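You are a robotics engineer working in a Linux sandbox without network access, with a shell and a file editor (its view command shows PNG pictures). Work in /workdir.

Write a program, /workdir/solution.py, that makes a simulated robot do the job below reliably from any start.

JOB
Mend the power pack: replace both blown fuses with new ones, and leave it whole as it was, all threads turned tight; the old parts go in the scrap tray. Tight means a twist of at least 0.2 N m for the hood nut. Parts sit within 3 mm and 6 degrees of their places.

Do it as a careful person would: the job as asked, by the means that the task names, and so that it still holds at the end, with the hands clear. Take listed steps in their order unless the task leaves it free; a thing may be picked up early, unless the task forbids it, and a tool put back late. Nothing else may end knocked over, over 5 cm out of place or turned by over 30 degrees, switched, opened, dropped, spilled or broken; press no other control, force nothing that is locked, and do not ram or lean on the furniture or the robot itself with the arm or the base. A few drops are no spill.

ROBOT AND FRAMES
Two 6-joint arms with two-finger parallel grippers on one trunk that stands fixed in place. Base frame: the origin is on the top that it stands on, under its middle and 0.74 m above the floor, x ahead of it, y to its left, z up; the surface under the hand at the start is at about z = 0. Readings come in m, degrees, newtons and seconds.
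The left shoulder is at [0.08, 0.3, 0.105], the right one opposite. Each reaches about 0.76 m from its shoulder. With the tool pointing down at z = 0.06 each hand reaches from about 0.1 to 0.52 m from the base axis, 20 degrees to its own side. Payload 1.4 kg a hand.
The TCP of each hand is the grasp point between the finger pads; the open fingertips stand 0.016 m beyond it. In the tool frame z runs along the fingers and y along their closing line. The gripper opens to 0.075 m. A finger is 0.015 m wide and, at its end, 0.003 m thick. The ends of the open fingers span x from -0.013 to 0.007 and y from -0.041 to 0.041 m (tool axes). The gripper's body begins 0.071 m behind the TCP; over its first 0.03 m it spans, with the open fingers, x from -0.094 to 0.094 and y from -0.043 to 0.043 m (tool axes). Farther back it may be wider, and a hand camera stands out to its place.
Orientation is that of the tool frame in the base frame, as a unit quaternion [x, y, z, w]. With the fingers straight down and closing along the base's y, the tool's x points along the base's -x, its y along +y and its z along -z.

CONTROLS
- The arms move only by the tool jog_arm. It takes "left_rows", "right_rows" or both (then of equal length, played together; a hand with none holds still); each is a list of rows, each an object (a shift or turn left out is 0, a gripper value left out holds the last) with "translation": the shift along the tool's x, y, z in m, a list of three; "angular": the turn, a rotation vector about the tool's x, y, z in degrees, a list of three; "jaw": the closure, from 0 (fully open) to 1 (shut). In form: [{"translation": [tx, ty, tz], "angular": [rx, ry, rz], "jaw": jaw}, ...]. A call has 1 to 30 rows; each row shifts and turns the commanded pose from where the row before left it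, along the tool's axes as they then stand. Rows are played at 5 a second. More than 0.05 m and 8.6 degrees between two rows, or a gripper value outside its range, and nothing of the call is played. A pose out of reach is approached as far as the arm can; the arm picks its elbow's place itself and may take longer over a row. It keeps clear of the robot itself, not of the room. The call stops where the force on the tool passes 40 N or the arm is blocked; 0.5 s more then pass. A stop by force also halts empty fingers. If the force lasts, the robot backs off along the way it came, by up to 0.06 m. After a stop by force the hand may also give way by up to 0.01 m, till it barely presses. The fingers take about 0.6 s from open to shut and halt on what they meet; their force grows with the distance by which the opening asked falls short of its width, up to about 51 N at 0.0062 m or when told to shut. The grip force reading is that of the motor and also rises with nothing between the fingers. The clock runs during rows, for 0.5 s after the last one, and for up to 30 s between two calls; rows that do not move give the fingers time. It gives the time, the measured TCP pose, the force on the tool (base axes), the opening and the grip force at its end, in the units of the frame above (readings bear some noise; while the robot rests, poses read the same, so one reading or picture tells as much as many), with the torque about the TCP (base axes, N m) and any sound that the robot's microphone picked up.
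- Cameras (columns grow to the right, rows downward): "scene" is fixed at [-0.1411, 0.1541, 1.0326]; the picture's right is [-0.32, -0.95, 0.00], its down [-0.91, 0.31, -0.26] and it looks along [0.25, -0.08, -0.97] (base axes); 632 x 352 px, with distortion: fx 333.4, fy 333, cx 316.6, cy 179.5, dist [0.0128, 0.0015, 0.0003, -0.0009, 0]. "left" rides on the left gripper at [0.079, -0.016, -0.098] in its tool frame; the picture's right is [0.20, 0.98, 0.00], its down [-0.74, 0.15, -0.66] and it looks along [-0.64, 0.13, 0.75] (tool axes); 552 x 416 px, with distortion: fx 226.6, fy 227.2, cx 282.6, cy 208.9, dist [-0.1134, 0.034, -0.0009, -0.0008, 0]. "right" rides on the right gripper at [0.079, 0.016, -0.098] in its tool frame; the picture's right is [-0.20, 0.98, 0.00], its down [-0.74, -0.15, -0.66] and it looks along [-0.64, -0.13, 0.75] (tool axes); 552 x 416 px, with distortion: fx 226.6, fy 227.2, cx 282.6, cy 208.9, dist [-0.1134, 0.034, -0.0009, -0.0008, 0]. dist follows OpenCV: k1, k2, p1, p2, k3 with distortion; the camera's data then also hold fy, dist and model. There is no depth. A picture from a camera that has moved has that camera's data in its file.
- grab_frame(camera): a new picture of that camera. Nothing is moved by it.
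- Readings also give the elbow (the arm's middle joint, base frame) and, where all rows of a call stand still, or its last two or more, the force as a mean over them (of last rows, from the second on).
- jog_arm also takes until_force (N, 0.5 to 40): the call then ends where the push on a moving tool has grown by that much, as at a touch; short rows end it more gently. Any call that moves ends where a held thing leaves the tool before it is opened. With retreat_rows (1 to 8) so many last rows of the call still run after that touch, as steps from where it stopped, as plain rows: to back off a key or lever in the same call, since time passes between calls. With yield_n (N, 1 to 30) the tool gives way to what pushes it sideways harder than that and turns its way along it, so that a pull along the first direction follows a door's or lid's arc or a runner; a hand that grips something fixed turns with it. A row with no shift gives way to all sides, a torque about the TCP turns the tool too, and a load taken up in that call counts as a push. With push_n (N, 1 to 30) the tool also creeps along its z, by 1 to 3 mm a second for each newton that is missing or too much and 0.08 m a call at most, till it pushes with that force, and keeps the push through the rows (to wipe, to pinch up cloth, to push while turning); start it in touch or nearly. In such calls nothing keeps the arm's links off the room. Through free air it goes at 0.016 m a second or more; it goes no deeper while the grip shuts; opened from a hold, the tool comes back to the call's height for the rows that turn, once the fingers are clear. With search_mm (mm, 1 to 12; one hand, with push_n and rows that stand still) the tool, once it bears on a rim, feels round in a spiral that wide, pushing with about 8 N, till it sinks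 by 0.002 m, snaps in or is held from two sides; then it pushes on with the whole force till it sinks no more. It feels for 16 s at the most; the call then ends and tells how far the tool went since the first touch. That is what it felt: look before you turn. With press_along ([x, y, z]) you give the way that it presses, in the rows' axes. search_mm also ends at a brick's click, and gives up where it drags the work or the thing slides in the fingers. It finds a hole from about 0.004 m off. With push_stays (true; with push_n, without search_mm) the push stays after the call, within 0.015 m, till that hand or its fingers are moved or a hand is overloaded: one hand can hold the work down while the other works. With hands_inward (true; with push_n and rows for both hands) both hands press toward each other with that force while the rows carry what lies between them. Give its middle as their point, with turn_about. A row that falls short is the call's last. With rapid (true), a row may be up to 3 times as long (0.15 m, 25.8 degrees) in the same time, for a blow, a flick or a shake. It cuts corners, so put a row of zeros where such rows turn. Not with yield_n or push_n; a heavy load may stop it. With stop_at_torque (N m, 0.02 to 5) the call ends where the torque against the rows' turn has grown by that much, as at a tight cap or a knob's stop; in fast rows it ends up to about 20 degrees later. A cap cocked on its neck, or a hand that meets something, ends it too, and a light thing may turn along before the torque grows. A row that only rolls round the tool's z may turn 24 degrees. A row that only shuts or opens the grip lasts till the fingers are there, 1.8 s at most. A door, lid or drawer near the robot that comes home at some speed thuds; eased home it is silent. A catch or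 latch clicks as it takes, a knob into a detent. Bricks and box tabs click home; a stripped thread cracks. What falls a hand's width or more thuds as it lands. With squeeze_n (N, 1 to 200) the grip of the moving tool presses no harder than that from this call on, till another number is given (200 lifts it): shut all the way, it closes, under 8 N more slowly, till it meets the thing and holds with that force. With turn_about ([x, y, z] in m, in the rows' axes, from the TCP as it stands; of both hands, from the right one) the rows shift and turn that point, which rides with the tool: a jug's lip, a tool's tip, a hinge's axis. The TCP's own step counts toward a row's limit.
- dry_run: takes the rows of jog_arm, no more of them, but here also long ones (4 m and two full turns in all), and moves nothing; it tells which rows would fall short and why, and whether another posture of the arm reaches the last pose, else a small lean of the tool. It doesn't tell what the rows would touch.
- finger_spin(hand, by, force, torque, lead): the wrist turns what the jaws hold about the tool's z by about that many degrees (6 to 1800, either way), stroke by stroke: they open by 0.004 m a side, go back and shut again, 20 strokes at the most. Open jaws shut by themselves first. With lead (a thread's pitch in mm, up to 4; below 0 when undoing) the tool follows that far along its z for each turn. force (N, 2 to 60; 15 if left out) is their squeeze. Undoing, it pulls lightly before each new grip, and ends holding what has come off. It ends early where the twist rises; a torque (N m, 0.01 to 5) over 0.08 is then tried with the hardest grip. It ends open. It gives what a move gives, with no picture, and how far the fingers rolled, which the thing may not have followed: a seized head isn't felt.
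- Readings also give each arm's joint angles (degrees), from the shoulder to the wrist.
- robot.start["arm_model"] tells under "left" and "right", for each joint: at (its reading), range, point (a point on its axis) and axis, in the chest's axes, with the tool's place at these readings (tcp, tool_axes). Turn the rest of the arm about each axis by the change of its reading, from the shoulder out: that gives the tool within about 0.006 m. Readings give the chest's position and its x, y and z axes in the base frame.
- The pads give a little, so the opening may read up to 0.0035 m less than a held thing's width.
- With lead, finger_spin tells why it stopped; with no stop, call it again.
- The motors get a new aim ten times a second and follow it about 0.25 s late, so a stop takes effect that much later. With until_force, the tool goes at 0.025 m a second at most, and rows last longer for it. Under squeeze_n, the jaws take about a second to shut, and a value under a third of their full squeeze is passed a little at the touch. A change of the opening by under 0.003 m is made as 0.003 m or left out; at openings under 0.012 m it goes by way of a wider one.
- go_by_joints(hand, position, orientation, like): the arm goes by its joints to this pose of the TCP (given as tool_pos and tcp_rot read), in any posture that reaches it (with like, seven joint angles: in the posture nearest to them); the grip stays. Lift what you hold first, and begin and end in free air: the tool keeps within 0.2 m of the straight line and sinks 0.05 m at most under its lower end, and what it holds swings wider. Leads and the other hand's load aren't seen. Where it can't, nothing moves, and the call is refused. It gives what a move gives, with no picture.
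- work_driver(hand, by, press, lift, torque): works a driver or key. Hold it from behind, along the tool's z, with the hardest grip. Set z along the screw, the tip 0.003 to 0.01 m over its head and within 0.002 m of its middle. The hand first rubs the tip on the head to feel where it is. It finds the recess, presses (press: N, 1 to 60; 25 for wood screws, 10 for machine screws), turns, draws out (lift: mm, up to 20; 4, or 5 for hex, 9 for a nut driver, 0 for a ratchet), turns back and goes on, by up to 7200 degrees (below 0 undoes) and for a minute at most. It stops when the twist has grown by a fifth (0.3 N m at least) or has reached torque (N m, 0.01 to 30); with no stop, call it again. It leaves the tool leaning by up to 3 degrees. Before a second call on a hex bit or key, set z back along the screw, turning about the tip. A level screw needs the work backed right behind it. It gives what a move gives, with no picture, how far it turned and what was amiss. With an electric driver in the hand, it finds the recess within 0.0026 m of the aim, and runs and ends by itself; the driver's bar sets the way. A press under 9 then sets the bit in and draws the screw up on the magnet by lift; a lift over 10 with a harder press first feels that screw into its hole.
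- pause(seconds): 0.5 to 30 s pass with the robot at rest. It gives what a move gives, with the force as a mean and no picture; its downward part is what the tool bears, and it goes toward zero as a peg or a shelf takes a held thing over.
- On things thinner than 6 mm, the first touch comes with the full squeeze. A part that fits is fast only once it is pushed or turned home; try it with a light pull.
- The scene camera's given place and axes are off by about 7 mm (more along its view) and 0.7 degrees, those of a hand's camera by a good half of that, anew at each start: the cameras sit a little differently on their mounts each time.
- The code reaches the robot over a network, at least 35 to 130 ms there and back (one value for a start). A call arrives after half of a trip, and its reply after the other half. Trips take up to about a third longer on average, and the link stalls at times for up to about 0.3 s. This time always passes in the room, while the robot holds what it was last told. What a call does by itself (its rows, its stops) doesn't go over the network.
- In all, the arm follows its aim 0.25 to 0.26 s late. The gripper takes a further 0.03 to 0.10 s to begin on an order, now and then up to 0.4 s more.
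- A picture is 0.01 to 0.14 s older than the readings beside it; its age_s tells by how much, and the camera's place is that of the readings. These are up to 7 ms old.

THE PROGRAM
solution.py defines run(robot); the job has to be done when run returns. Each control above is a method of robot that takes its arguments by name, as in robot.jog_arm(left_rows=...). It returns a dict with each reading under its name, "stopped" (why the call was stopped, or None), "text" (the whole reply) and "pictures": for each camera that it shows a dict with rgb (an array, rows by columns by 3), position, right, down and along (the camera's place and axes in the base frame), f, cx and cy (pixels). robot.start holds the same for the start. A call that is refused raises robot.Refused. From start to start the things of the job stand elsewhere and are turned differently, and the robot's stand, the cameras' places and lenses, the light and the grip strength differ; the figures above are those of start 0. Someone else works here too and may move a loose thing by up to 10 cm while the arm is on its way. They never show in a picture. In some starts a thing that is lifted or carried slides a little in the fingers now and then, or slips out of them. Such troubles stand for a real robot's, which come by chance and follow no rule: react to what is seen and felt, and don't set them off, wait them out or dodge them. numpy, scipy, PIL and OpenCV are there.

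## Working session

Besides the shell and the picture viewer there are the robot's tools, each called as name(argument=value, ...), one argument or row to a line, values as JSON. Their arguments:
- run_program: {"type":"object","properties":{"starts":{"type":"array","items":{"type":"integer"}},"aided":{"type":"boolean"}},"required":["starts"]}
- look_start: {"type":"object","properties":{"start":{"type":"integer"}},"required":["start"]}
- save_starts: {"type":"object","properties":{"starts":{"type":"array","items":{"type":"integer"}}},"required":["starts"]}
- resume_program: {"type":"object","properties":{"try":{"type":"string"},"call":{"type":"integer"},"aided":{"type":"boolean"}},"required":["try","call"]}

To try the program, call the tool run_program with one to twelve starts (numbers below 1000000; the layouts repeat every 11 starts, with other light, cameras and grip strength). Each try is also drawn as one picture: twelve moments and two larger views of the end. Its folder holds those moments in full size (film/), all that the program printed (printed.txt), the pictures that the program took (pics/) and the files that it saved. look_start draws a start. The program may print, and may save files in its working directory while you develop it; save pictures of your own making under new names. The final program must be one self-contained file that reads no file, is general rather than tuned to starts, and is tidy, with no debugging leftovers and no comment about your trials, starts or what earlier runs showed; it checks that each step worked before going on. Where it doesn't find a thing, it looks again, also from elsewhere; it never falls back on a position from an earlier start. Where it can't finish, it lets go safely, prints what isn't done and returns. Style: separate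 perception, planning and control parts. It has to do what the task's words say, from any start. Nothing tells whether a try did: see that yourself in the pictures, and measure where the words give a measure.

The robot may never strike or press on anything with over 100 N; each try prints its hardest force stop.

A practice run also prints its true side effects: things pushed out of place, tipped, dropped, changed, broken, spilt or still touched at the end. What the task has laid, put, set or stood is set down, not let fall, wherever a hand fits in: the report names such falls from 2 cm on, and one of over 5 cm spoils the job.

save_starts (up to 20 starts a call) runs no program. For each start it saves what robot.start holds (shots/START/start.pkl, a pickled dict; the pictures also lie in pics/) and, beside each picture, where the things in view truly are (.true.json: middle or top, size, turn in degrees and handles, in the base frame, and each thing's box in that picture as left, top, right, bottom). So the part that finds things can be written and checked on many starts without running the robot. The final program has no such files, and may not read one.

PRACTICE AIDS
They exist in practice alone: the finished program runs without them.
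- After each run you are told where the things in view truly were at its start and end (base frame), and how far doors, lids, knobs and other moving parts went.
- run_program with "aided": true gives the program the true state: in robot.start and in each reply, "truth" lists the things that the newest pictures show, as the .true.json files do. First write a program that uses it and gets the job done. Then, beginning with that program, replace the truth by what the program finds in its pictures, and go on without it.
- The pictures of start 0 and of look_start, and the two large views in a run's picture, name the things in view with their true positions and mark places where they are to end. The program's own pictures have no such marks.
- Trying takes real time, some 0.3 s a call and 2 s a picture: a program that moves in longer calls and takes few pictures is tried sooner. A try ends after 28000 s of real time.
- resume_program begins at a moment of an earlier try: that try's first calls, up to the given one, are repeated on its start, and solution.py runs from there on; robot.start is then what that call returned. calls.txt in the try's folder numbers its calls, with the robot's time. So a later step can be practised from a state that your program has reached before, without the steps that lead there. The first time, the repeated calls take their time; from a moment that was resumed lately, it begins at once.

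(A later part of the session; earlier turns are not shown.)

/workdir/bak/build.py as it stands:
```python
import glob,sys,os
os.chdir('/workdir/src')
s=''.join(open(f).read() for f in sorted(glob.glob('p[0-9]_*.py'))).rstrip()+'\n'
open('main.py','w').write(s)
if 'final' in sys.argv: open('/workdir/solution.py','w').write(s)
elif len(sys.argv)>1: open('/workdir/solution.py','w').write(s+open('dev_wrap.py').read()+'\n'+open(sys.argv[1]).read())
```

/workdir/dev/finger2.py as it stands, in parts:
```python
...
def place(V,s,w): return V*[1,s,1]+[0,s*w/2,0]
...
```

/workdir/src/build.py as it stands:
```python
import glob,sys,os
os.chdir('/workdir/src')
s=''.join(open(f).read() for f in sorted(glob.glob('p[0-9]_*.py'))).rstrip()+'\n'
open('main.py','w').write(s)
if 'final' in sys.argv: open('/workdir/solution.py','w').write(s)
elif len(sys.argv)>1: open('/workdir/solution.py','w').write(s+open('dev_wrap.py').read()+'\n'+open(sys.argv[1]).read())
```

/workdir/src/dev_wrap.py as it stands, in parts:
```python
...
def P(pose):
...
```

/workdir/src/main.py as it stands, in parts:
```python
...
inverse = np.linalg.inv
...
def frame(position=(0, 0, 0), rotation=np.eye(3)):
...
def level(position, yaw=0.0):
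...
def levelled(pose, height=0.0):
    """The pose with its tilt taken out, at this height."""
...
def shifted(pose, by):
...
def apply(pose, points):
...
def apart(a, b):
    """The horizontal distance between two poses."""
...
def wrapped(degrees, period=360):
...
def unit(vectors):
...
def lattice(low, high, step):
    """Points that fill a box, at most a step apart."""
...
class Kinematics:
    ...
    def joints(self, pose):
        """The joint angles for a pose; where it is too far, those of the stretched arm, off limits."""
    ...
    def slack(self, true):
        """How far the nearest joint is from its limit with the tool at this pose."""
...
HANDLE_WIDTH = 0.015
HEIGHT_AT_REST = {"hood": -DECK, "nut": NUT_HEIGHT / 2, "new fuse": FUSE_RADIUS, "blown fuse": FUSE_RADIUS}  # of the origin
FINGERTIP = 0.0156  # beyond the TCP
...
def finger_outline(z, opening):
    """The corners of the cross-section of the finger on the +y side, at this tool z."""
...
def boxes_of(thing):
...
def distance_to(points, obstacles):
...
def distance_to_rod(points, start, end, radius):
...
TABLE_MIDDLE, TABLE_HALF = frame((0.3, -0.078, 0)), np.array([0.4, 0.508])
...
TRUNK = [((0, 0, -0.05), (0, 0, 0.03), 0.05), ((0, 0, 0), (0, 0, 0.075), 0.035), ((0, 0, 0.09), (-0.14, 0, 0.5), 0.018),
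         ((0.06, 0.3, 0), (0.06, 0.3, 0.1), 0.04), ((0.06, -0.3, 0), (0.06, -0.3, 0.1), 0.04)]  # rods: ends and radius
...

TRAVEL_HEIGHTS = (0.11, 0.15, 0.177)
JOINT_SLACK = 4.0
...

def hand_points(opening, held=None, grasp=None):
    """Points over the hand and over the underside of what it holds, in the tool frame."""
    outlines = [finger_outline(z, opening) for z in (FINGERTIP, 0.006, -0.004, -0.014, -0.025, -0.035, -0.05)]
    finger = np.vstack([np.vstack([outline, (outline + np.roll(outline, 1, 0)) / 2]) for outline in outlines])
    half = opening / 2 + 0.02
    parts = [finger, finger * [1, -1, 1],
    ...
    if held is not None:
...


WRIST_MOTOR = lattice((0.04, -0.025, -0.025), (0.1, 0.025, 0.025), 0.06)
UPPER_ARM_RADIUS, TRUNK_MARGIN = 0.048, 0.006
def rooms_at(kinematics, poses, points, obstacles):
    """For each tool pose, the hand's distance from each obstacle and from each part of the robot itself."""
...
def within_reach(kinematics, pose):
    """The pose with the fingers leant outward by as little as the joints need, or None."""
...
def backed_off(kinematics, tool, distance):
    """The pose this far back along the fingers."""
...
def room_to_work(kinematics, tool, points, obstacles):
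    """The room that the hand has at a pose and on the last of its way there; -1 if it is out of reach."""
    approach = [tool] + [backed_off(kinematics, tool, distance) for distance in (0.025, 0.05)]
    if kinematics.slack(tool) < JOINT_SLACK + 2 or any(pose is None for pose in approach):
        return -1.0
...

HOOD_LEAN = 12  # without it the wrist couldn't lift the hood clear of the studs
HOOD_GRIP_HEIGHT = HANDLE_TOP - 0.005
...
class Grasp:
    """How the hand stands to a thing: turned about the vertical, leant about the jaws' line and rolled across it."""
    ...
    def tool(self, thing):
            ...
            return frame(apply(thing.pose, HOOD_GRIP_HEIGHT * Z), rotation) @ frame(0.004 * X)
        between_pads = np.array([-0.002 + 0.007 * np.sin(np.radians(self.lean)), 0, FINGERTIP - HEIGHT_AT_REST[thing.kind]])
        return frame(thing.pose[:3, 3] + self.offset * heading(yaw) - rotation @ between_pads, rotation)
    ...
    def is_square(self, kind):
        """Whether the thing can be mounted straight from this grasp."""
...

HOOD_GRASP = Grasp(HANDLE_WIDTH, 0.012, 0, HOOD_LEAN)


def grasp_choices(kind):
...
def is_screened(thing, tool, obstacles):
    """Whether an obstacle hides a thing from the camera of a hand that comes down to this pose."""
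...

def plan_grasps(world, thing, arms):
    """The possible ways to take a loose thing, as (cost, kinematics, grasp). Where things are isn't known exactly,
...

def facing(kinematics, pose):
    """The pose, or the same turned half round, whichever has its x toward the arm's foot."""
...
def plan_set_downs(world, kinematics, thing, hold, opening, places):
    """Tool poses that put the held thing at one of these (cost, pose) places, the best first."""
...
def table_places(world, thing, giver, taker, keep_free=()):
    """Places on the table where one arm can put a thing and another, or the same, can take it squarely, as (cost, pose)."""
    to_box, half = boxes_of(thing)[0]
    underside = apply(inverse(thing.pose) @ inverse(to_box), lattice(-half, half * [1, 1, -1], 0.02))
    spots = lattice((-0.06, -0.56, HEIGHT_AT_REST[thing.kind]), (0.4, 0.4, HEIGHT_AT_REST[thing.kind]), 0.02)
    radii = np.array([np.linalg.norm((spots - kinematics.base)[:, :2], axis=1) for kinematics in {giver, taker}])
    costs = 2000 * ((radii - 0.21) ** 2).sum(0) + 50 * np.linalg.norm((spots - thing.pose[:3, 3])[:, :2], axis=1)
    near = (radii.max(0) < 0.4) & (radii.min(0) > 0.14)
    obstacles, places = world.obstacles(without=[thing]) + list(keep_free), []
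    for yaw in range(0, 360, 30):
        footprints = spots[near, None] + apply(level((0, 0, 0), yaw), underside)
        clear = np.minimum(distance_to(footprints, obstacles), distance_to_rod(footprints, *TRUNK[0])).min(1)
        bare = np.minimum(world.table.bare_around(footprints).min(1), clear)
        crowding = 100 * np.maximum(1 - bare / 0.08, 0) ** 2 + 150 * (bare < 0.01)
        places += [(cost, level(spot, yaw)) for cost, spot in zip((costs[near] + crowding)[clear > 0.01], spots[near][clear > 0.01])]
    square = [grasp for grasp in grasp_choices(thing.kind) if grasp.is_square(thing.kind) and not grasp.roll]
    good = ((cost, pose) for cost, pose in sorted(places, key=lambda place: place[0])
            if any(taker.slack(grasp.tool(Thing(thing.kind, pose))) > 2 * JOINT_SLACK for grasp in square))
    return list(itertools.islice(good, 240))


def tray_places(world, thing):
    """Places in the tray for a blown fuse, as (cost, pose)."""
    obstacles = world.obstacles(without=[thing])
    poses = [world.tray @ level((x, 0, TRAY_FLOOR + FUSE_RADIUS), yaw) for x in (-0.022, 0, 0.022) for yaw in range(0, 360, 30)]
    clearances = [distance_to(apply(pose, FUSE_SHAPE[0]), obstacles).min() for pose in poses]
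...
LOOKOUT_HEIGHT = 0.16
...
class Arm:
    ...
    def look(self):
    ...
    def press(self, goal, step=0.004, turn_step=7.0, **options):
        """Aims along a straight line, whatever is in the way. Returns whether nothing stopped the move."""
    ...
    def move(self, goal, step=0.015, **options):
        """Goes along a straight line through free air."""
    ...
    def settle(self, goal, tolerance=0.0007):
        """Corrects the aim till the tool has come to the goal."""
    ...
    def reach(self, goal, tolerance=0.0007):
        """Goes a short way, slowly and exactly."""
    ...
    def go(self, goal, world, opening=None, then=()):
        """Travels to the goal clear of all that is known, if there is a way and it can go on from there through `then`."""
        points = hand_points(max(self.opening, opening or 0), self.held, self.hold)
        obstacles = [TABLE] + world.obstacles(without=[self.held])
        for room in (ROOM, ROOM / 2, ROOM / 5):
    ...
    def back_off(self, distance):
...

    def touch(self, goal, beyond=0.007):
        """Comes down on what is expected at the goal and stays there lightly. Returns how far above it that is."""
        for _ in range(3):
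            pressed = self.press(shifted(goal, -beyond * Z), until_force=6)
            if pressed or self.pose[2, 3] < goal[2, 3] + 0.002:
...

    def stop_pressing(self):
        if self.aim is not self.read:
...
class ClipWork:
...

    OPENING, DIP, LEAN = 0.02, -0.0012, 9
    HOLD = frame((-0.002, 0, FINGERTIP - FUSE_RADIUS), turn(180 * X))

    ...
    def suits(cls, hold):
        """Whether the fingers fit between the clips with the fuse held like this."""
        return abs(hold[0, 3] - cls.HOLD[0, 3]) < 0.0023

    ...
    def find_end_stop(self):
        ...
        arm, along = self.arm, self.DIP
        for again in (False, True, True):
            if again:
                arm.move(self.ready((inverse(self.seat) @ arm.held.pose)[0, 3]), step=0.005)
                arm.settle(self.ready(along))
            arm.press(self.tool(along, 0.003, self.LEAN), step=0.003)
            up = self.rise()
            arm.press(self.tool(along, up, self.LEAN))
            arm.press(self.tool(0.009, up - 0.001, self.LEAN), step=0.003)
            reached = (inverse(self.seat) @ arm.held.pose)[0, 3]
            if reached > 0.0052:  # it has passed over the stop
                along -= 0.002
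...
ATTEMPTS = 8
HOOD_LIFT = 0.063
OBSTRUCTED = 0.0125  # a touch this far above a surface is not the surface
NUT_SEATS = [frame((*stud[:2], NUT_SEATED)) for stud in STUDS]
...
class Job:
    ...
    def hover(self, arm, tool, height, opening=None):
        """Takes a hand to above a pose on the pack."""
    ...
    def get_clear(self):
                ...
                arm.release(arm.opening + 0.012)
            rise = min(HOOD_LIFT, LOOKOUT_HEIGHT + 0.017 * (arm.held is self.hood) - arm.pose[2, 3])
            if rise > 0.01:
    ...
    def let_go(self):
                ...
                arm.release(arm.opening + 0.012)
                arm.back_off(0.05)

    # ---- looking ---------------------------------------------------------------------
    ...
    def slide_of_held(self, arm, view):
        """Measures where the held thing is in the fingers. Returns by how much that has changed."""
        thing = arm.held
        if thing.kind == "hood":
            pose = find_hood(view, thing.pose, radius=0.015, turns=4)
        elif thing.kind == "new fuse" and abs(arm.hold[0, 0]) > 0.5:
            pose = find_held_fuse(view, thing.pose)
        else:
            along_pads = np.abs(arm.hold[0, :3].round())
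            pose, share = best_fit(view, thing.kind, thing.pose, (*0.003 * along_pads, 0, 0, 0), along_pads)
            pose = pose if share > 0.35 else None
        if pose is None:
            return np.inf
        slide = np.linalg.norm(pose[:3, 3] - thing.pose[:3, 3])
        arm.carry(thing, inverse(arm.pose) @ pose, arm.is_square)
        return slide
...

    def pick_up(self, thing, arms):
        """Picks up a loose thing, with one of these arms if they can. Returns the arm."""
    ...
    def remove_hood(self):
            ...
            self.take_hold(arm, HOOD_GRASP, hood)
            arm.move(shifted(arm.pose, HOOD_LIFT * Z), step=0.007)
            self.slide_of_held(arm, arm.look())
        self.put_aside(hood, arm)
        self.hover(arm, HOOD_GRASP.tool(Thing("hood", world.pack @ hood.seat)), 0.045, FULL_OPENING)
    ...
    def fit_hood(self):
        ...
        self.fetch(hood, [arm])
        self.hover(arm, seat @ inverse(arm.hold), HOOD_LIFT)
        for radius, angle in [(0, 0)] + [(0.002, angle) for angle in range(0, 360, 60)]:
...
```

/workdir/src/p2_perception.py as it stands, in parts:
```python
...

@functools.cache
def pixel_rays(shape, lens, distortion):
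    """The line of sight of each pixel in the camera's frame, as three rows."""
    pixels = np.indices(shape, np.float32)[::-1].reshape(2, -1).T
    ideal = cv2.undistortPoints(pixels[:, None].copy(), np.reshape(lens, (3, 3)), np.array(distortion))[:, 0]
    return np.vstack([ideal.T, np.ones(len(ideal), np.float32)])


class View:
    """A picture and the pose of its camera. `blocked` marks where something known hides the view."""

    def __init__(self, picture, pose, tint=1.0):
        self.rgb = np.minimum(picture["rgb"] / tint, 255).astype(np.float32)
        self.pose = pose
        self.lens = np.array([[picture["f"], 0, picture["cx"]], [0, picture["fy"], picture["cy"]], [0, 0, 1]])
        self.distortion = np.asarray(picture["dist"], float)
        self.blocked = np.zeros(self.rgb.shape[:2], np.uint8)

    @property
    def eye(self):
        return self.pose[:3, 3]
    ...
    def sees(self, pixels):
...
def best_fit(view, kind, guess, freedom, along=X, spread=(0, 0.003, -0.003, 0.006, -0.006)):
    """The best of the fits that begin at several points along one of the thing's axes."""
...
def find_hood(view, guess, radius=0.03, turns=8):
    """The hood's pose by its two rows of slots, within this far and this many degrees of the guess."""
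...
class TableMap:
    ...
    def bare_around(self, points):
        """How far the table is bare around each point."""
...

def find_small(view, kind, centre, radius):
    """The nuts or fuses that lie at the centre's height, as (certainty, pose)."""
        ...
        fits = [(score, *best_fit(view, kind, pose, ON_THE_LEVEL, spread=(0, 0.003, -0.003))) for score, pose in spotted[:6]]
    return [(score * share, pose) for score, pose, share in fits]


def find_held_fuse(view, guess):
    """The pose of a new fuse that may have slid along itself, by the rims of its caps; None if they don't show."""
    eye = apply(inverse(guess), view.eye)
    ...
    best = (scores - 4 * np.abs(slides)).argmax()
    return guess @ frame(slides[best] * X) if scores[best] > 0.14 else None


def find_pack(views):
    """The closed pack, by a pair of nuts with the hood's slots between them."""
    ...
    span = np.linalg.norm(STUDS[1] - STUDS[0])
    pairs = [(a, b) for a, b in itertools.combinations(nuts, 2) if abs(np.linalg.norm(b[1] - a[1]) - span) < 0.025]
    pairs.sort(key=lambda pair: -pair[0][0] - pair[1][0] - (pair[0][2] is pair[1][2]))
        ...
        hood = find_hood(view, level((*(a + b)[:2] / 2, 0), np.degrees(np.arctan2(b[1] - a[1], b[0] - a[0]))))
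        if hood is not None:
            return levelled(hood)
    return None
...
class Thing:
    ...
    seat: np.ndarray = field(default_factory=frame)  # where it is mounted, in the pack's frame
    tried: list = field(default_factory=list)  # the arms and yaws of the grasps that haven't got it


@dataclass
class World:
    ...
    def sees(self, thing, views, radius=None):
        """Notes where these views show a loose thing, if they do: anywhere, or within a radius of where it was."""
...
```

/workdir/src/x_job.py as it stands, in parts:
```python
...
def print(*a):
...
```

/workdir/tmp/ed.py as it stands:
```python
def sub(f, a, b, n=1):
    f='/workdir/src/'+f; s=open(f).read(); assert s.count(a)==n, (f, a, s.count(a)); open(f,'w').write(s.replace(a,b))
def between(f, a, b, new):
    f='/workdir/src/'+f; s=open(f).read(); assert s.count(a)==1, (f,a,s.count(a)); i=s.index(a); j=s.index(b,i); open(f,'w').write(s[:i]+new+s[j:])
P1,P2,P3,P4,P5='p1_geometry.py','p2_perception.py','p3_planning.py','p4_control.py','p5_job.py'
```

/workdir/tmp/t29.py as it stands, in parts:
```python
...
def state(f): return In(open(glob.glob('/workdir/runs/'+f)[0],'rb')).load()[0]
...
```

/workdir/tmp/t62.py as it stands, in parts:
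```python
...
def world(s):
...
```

View /workdir/tmp/a.png

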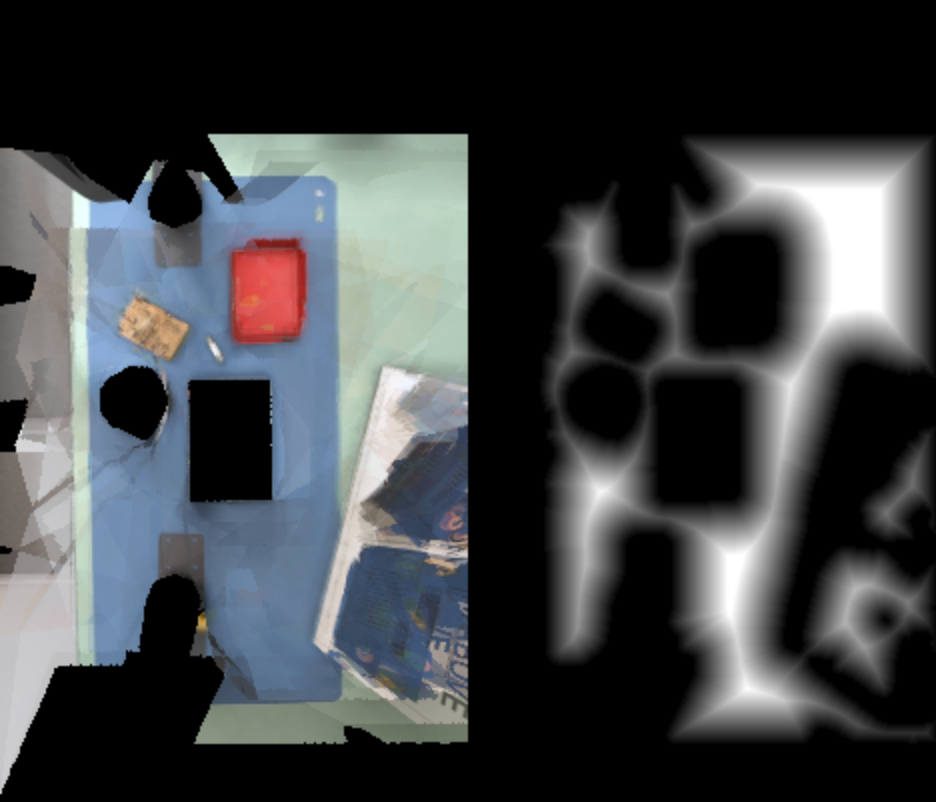

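```bash
cd /workdir/src && PYTHONPATH=/workdir/tmp python3 - <<'E'
from ed import *
# 1 rims
sub(P2,'''def find_held_fuse(view, guess):
    """The pose of a new fuse that may have slid along itself, by the rims of its caps; None if they don't show."""''',
'''def fit_rims(view, guess):
    """A new fuse's pose, corrected along its length by the rims of its caps, and whether those show."""''')
sub(P2,'''    return guess @ frame(slides[best] * X) if scores[best] > 0.14 else None
''','''    return (guess @ frame(slides[best] * X), True) if scores[best] > 0.14 else (guess, False)
''')
s=open('p2_perception.py').read()
i=s.index('def fit_rims');j=s.index('def find_pack(views)');blk=s[i:j];s=s[:i]+s[j:]
s=s.replace('def find_small(',blk+'def find_small(');open('p2_perception.py','w').write(s)
sub(P2,'''    return [(score * share, pose) for score, pose, share in fits]''','''    return [(score * share, fit_rims(view, pose)[0] if kind == "new fuse" else pose) for score, pose, share in fits]''')
between(P5,'''        thing = arm.held
        if thing.kind == "hood":
            pose = find_hood''','''        slide = np''','''        thing = arm.held
        along_pads = np.abs(arm.hold[0, :3].round())
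        if thing.kind == "hood":
            pose = find_hood(view, thing.pose, radius=0.015, turns=4)
            shows = pose is not None
        elif thing.kind == "new fuse" and along_pads[0]:
            pose, shows = fit_rims(view, thing.pose)
        else:
            pose, share = best_fit(view, thing.kind, thing.pose, (*0.003 * along_pads, 0, 0, 0), along_pads)
            shows = share > 0.33
        if not shows:
            return np.inf
''')
# 6 find_pack
between(P2,'''    pairs = [(a, b) for a, b in itertools.combinations(nuts, 2)''','''        if hood is not None:
            return levelled(hood)''','''    pairs = [(a, b) for a, b in itertools.permutations(nuts, 2) if abs(np.linalg.norm(b[1] - a[1]) - span) < 0.04]
    pairs.sort(key=lambda pair: -2 * pair[0][0] - pair[1][0] - (pair[0][2] is pair[1][2]))
    for (_, a, view), (_, b, _) in pairs[:24]:
        hood = find_hood(view, level((*(a + span / 2 * unit(b - a))[:2], 0), np.degrees(np.arctan2(b[1] - a[1], b[0] - a[0]))))
''')
sub(P2,'''    tried: list = field(default_factory=list)  # the arms and yaws of the grasps that haven't got it
''','''    tried: list = field(default_factory=list)  # the arms and yaws of the grasps that haven't got it
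    spots: list = field(default_factory=list)  # where it has been set down
''')
# 2 touch
between(P4,'''    def touch(self, goal''','''    def stop_pressing''','''    def touch(self, goal):
        """Comes down toward a goal in steps till the tool stops following, and stays there lightly.
        Returns how far above the goal that is."""
        self.press(shifted(goal, 0.003 * Z))
        for depth in (0.002, 0.007, 0.012, 0.017):
            before = self.pose[2, 3]
            self.press(shifted(goal, -depth * Z))
            if before - self.pose[2, 3] < 0.0022:
                break
        self.stop_pressing()
        return self.pose[2, 3] - goal[2, 3]

''')
between(P5,'''        for _ in range(3):
            rise = arm.touch''','''    def pick_up''','''        for again in (False, True, True):
            if again:
                arm.reach(shifted(grasp.tool(thing), (0.01 + grasp.standoff) * Z))
            rise = arm.touch(shifted(grasp.tool(thing), grasp.standoff * Z))
            thing.pose = shifted(thing.pose, sight * rise / sight[2])
            if abs(rise) < 0.003:
                break
        arm.settle(shifted(grasp.tool(thing), grasp.standoff * Z))

''')
# 3 hold
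sub(P4,'''    OPENING, DIP, LEAN = 0.02, -0.0012, 9
    HOLD = frame((-0.002, 0,''','''    OPENING, DIP, LEAN = 0.024, -0.0005, 9
    HOLD = frame((-0.001, 0,''')
sub(P4,'cls.HOLD[0, 3]) < 0.0023','cls.HOLD[0, 3]) < 0.0019')
sub(P3,'np.array([-0.002 + 0.007','np.array([-0.001 + 0.007')
# 4 hood
sub(P3,'HOOD_LEAN = 12 ','HOOD_LEAN = 16 ')
sub(P3,'TRAVEL_HEIGHTS = (0.11, 0.15, 0.177)','TRAVEL_HEIGHTS = (0.11, 0.15, 0.175, 0.2)')
sub(P5,'HOOD_LIFT = 0.063\n','HOOD_LIFT, HOOD_CARRY = 0.063, 0.085  # to where it is just off the studs, and well clear of them\n')
sub(P5,'rise = min(HOOD_LIFT, LOOKOUT_HEIGHT + 0.017 * (arm.held is self.hood) - arm.pose[2, 3])',
 'rise = min(HOOD_CARRY, (HOOD_GRIP_HEIGHT + HOOD_CARRY if arm.held is self.hood else LOOKOUT_HEIGHT) - arm.pose[2, 3])')
sub(P5,'''            arm.move(shifted(arm.pose, HOOD_LIFT * Z), step=0.007)
''','''            arm.move(shifted(arm.pose, HOOD_LIFT * Z), step=0.007)
            arm.move(within_reach(arm.kinematics, shifted(arm.pose, (HOOD_CARRY - HOOD_LIFT) * Z)))
''')
sub(P5,'self.hover(arm, seat @ inverse(arm.hold), HOOD_LIFT)','self.hover(arm, seat @ inverse(arm.hold), HOOD_CARRY)')
# 5 planning
between(P3,'def hand_points(','WRIST_MOTOR =','''@functools.cache
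def hand_points(opening):
    """Points over the hand, in the tool frame."""
    outlines = [finger_outline(z, opening) for z in (FINGERTIP, 0.006, -0.004, -0.014, -0.025, -0.035, -0.05)]
    finger = np.vstack([np.vstack([outline, (outline + np.roll(outline, 1, 0)) / 2]) for outline in outlines])
    half = opening / 2 + 0.02
    return np.vstack([finger, finger * [1, -1, 1],
                      lattice((-0.094, -half, -0.055), (0.007, half, -0.055), 0.013),  # the fingers' slides
                      lattice((-0.094, -0.043, -0.071), (0.007, 0.043, -0.071), 0.015),  # the body
                      lattice((0.07, -0.03, -0.122), (0.097, 0.03, -0.095), 0.03),  # the camera
                      lattice((-0.07, -0.025, -0.22), (-0.018, 0.025, -0.1), 0.052)])  # the wrist


def underside(thing):
    """Points over the underside of a thing, in its own frame."""
    to_box, half = boxes_of(Thing(thing.kind))[0]
    return apply(inverse(to_box), lattice(-half, half * [1, 1, -1], 0.013))


''')
sub(P4,'''        points = hand_points(max(self.opening, opening or 0), self.held, self.hold)
''','''        points = hand_points(max(self.opening, opening or 0))
        if self.held is not None:
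            points = np.vstack([points, apply(self.hold, underside(self.held))])
''')
between(P3,'''    approach = [tool] + [backed_off''','''HOOD_LEAN =''','''    if kinematics.slack(tool) < JOINT_SLACK + 2:
        return -1.0
    approach = [tool] + [backed_off(kinematics, tool, distance) for distance in (0.025, 0.05)]
    return -1.0 if any(pose is None for pose in approach) else rooms_at(kinematics, approach, points, obstacles).min()


''')
between(P3,'def plan_grasps(','def facing(','''def grasp_cost(kinematics, thing, grasp, obstacles):
    """How poor a grasp is. Where things are isn't known exactly, so one that seems to graze something is a last resort."""
    tool = grasp.tool(thing)
    room = room_to_work(kinematics, tool, hand_points(grasp.opening), obstacles)
    if room < -0.004:
        return np.inf
    q = kinematics.joints(tool)
    askew = 0 if thing.kind == "nut" else abs(wrapped(grasp.yaw, 90))
    cramped = 60 * max(0.0, 1 - room / 0.012) + 1e4 * max(0.0, 0.001 - room) + 5e3 * max(0.0, 0.007 - grasp.gap)
    crooked = 0.3 * abs(grasp.lean) + 0.7 * abs(grasp.roll) + 0.6 * askew + 1e3 * abs(grasp.offset)
    strained = 0.05 * abs(q[5]) + 2 * max(0.0, q[2] - 146) + 800 * max(0.0, apart(tool, frame(kinematics.base)) - 0.26) ** 2
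    blind = thing.kind != "hood" and is_screened(thing, tool, obstacles)
    return cramped + crooked + strained + 40 * blind + REGRASP_COST * (not grasp.is_square(thing.kind))


def plan_grasps(world, thing, arms):
    """The possible ways to take a loose thing, as (cost, kinematics, grasp)."""
    obstacles = world.obstacles(without=[thing], floor=thing.pose[2, 3] - HEIGHT_AT_REST[thing.kind])
    plans = [(grasp_cost(kinematics, thing, grasp, obstacles), kinematics, grasp)
             for kinematics in arms for grasp in grasp_choices(thing.kind)]
    return [plan for plan in plans if plan[0] < np.inf]


''')
sub(P3,'HOOD_GRASP = Grasp(HANDLE_WIDTH, 0.012, 0, HOOD_LEAN)\n','HOOD_GRASP = Grasp(HANDLE_WIDTH, 0.012, 0, HOOD_LEAN)\nREGRASP_COST = 20  # of a grasp after which the thing has to be set down and taken again\n')
between(P3,'''    to_box, half = boxes_of(thing)[0]
    underside =''','''def tray_places''','''    spots = lattice((-0.06, -0.56, HEIGHT_AT_REST[thing.kind]), (0.4, 0.4, HEIGHT_AT_REST[thing.kind]), 0.02)
    radii = np.array([np.linalg.norm((spots - kinematics.base)[:, :2], axis=1) for kinematics in {giver, taker}])
    near = (radii.max(0) < 0.4) & (radii.min(0) > 0.14)
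    spots = spots[near]
    away = [np.linalg.norm((spots - pose[:3, 3])[:, :2], axis=1) for pose in (thing.pose, *thing.spots)]
    costs = 2000 * ((radii[:, near] - 0.21) ** 2).sum(0) + 50 * away[0] + 40 * sum(distance < 0.05 for distance in away[1:])
    obstacles, places = world.obstacles(without=[thing]) + list(keep_free), []
    for yaw in range(0, 360, 30):
        footprints = spots[:, None] + apply(level((0, 0, 0), yaw), underside(thing))
        inland = (TABLE_HALF - np.abs(footprints - TABLE_MIDDLE[:3, 3])[..., :2]).min(-1)
        clear = np.min([distance_to(footprints, obstacles), distance_to_rod(footprints, *TRUNK[0]), inland], axis=(0, 2))
        bare = np.minimum(world.table.bare_around(footprints).min(1), clear)
        crowding = 100 * np.maximum(1 - bare / 0.08, 0) ** 2 + 150 * (bare < 0.01)
        places += [(cost, level(spot, yaw)) for cost, spot in zip((costs + crowding)[clear > 0.01], spots[clear > 0.01])]
    square = [grasp for grasp in grasp_choices(thing.kind) if grasp.is_square(thing.kind) and not grasp.roll]
    good = ((cost, pose) for cost, pose in sorted(places, key=lambda place: place[0])
            if any(grasp_cost(taker, Thing(thing.kind, pose), grasp, obstacles) < REGRASP_COST for grasp in square))
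    return list(itertools.islice(good, 240))


''')
sub(P5,'''        arm.back_off(0.05)
        if not world.sees(thing, [arm.look()], 0.13):''','''        thing.spots.append(thing.pose)
        arm.back_off(0.05)
        if not world.sees(thing, [arm.look()], 0.13):''')
E
python3 build.py; cd ../tmp; cat > t84.py <<'E'
from t29 import *
def fix(job):
    for t in job.world.things: t.spots=[]
    return job
for s in range(33,44):
    job=fix(state('046_start%d/step3_*'%s));w=job.world;L,R=[a.kinematics for a in job.arms]
    t=time.process_time();pl=table_places(w,w.hood,R,R);t=time.process_time()-t
    hold=HOOD_GRASP.hold(w.hood,HOOD_GRASP.tool(w.hood));sd=plan_set_downs(w,R,w.hood,hold,0.027,pl)
    print(s,len(pl),len(sd),'%.1fs'%t,P(pl[0][1]) if pl else None,'%.0f'%pl[0][0] if pl else None,P(sd[0]@hold) if sd else None)
    job=fix(state('046_start%d/step8_*'%s));w=job.world;L,R=[a.kinematics for a in job.arms]
    for g,k in ((L,L),(R,R),(L,R)):
      for th in (job.new[0],job.nuts[0]):
        t=time.process_time();pl=table_places(w,th,g,k);t=time.process_time()-t
        print('   ',g.sign,k.sign,th.kind[:3],len(pl),'%.0fs'%t,(pl[0][1][:2,3]*1e3).round() if pl else None,'%.0f'%pl[0][0] if pl else None,end='')
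      print()
E
python3 t84.py
```

```text
33 240 240 3.7s (280.0 -340.0 -46.0 | yaw -30.0 tilt 0.0) 26 (280.0 -340.0 -46.0 | yaw -30.0 tilt 0.0)
    1 1 new 240 1s [320. 240.] 35    1 1 nut 240 1s [260. 320.] 2
    -1 -1 new 240 2s [ 200. -440.] 22    -1 -1 nut 240 3s [ 180. -440.] 47
    1 -1 new 156 4s [60. 80.] 110    1 -1 nut 240 10s [260.   0.] 120
34 58 58 3.3s (220.0 -440.0 -46.0 | yaw -60.0 tilt 0.0) 269 (220.0 -440.0 -46.0 | yaw -30.0 tilt 0.0)
    1 1 new 240 1s [340. 220.] 27    1 1 nut 240 2s [280. 320.] 4
    -1 -1 new 240 2s [ 220. -440.] 28    -1 -1 nut 240 2s [ 220. -440.] 43
    1 -1 new 142 2s [120.  80.] 112    1 -1 nut 186 5s [280.  20.] 129
35 240 240 3.7s (240.0 -300.0 -46.0 | yaw 90.0 tilt 0.0) 25 (240.0 -360.0 -46.0 | yaw -90.0 tilt 0.0)
    1 1 new 240 1s [320. 220.] 25    1 1 nut 240 1s [280. 320.] 2
    -1 -1 new 240 1s [ 260. -180.] 8    -1 -1 nut 240 2s [ 260. -180.] 30
    1 -1 new 186 3s [260.   0.] 99    1 -1 nut 210 13s [260.  20.] 123
36 240 240 3.9s (240.0 -340.0 -46.0 | yaw 90.0 tilt 0.0) 25 (240.0 -340.0 -46.0 | yaw -90.0 tilt 0.0)
    1 1 new 240 1s [-40. 120.] 26    1 1 nut 240 1s [280. 320.] 2
    -1 -1 new 240 3s [ -20. -120.] 21    -1 -1 nut 240 4s [ -20. -120.] 37
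    1 -1 new 72 4s [80. 80.] 101    1 -1 nut 164 13s [80. 80.] 123
37 240 240 3.8s (260.0 -380.0 -46.0 | yaw 0.0 tilt 0.0) 38 (260.0 -380.0 -46.0 | yaw -0.0 tilt 0.0)
    1 1 new 240 1s [340. 260.] 23    1 1 nut 240 1s [260. 320.] 4
    -1 -1 new 240 3s [ -40. -180.] 33    -1 -1 nut 240 3s [ -40. -120.] 47
    1 -1 new 126 4s [260.   0.] 107    1 -1 nut 224 12s [80. 60.] 126
38 240 240 3.8s (280.0 -300.0 -46.0 | yaw -60.0 tilt 0.0) 16 (280.0 -300.0 -46.0 | yaw -60.0 tilt 0.0)
    1 1 new 240 3s [-40. 200.] 23    1 1 nut 240 2s [300. 320.] 4
    -1 -1 new 240 2s [ 280. -100.] 40    -1 -1 nut 240 3s [ 280. -120.] 42
    1 -1 new 92 4s [260.   0.] 122    1 -1 nut 178 11s [80. 60.] 128
39 240 240 3.6s (260.0 -320.0 -46.0 | yaw 90.0 tilt 0.0) 15 (280.0 -320.0 -46.0 | yaw -60.0 tilt 0.0)
    1 1 new 240 2s [340. 280.] 27    1 1 nut 240 2s [260. 320.] 4
    -1 -1 new 240 2s [ -20. -120.] 17    -1 -1 nut 240 2s [ -20. -120.] 35
    1 -1 new 170 4s [80. 80.] 101    1 -1 nut 202 11s [260.   0.] 123
40 240 240 3.8s (220.0 -340.0 -46.0 | yaw 90.0 tilt 0.0) 27 (220.0 -340.0 -46.0 | yaw -90.0 tilt 0.0)
    1 1 new 240 2s [320. 200.] 24    1 1 nut 240 1s [300. 300.] 2
    -1 -1 new 240 3s [ 240. -180.] 28    -1 -1 nut 240 3s [ 240. -180.] 38
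    1 -1 new 52 3s [80. 80.] 93    1 -1 nut 98 13s [240.  20.] 128
41 240 240 3.7s (220.0 -300.0 -46.0 | yaw 90.0 tilt 0.0) 34 (280.0 -360.0 -46.0 | yaw -30.0 tilt 0.0)
    1 1 new 240 2s [220. 320.] 31    1 1 nut 240 1s [320. 300.] 6
    -1 -1 new 240 1s [ 260. -180.] 15    -1 -1 nut 240 2s [ 260. -200.] 36
    1 -1 new 158 4s [260.   0.] 108    1 -1 nut 206 14s [260.  20.] 123
42 205 205 3.7s (220.0 -280.0 -46.0 | yaw 90.0 tilt 0.0) 46 (220.0 -280.0 -46.0 | yaw 90.0 tilt 0.0)
    1 1 new 240 1s [320. 220.] 30    1 1 nut 240 1s [280. 320.] 2
    -1 -1 new 240 3s [   0. -120.] 23    -1 -1 nut 240 4s [   0. -120.] 38
    1 -1 new 86 4s [80. 80.] 94    1 -1 nut 188 13s [80. 80.] 113
43 240 240 3.7s (280.0 -380.0 -46.0 | yaw 0.0 tilt 0.0) 37 (280.0 -380.0 -46.0 | yaw -0.0 tilt 0.0)
    1 1 new 240 3s [320. 260.] 37    1 1 nut 240 2s [280. 320.] 2
    -1 -1 new 240 7s [ 200. -240.] 31    -1 -1 nut 240 6s [ 200. -220.] 39
    1 -1 new 18 3s [-60.  80.] 134    1 -1 nut 18 9s [240.  40.] 143
```

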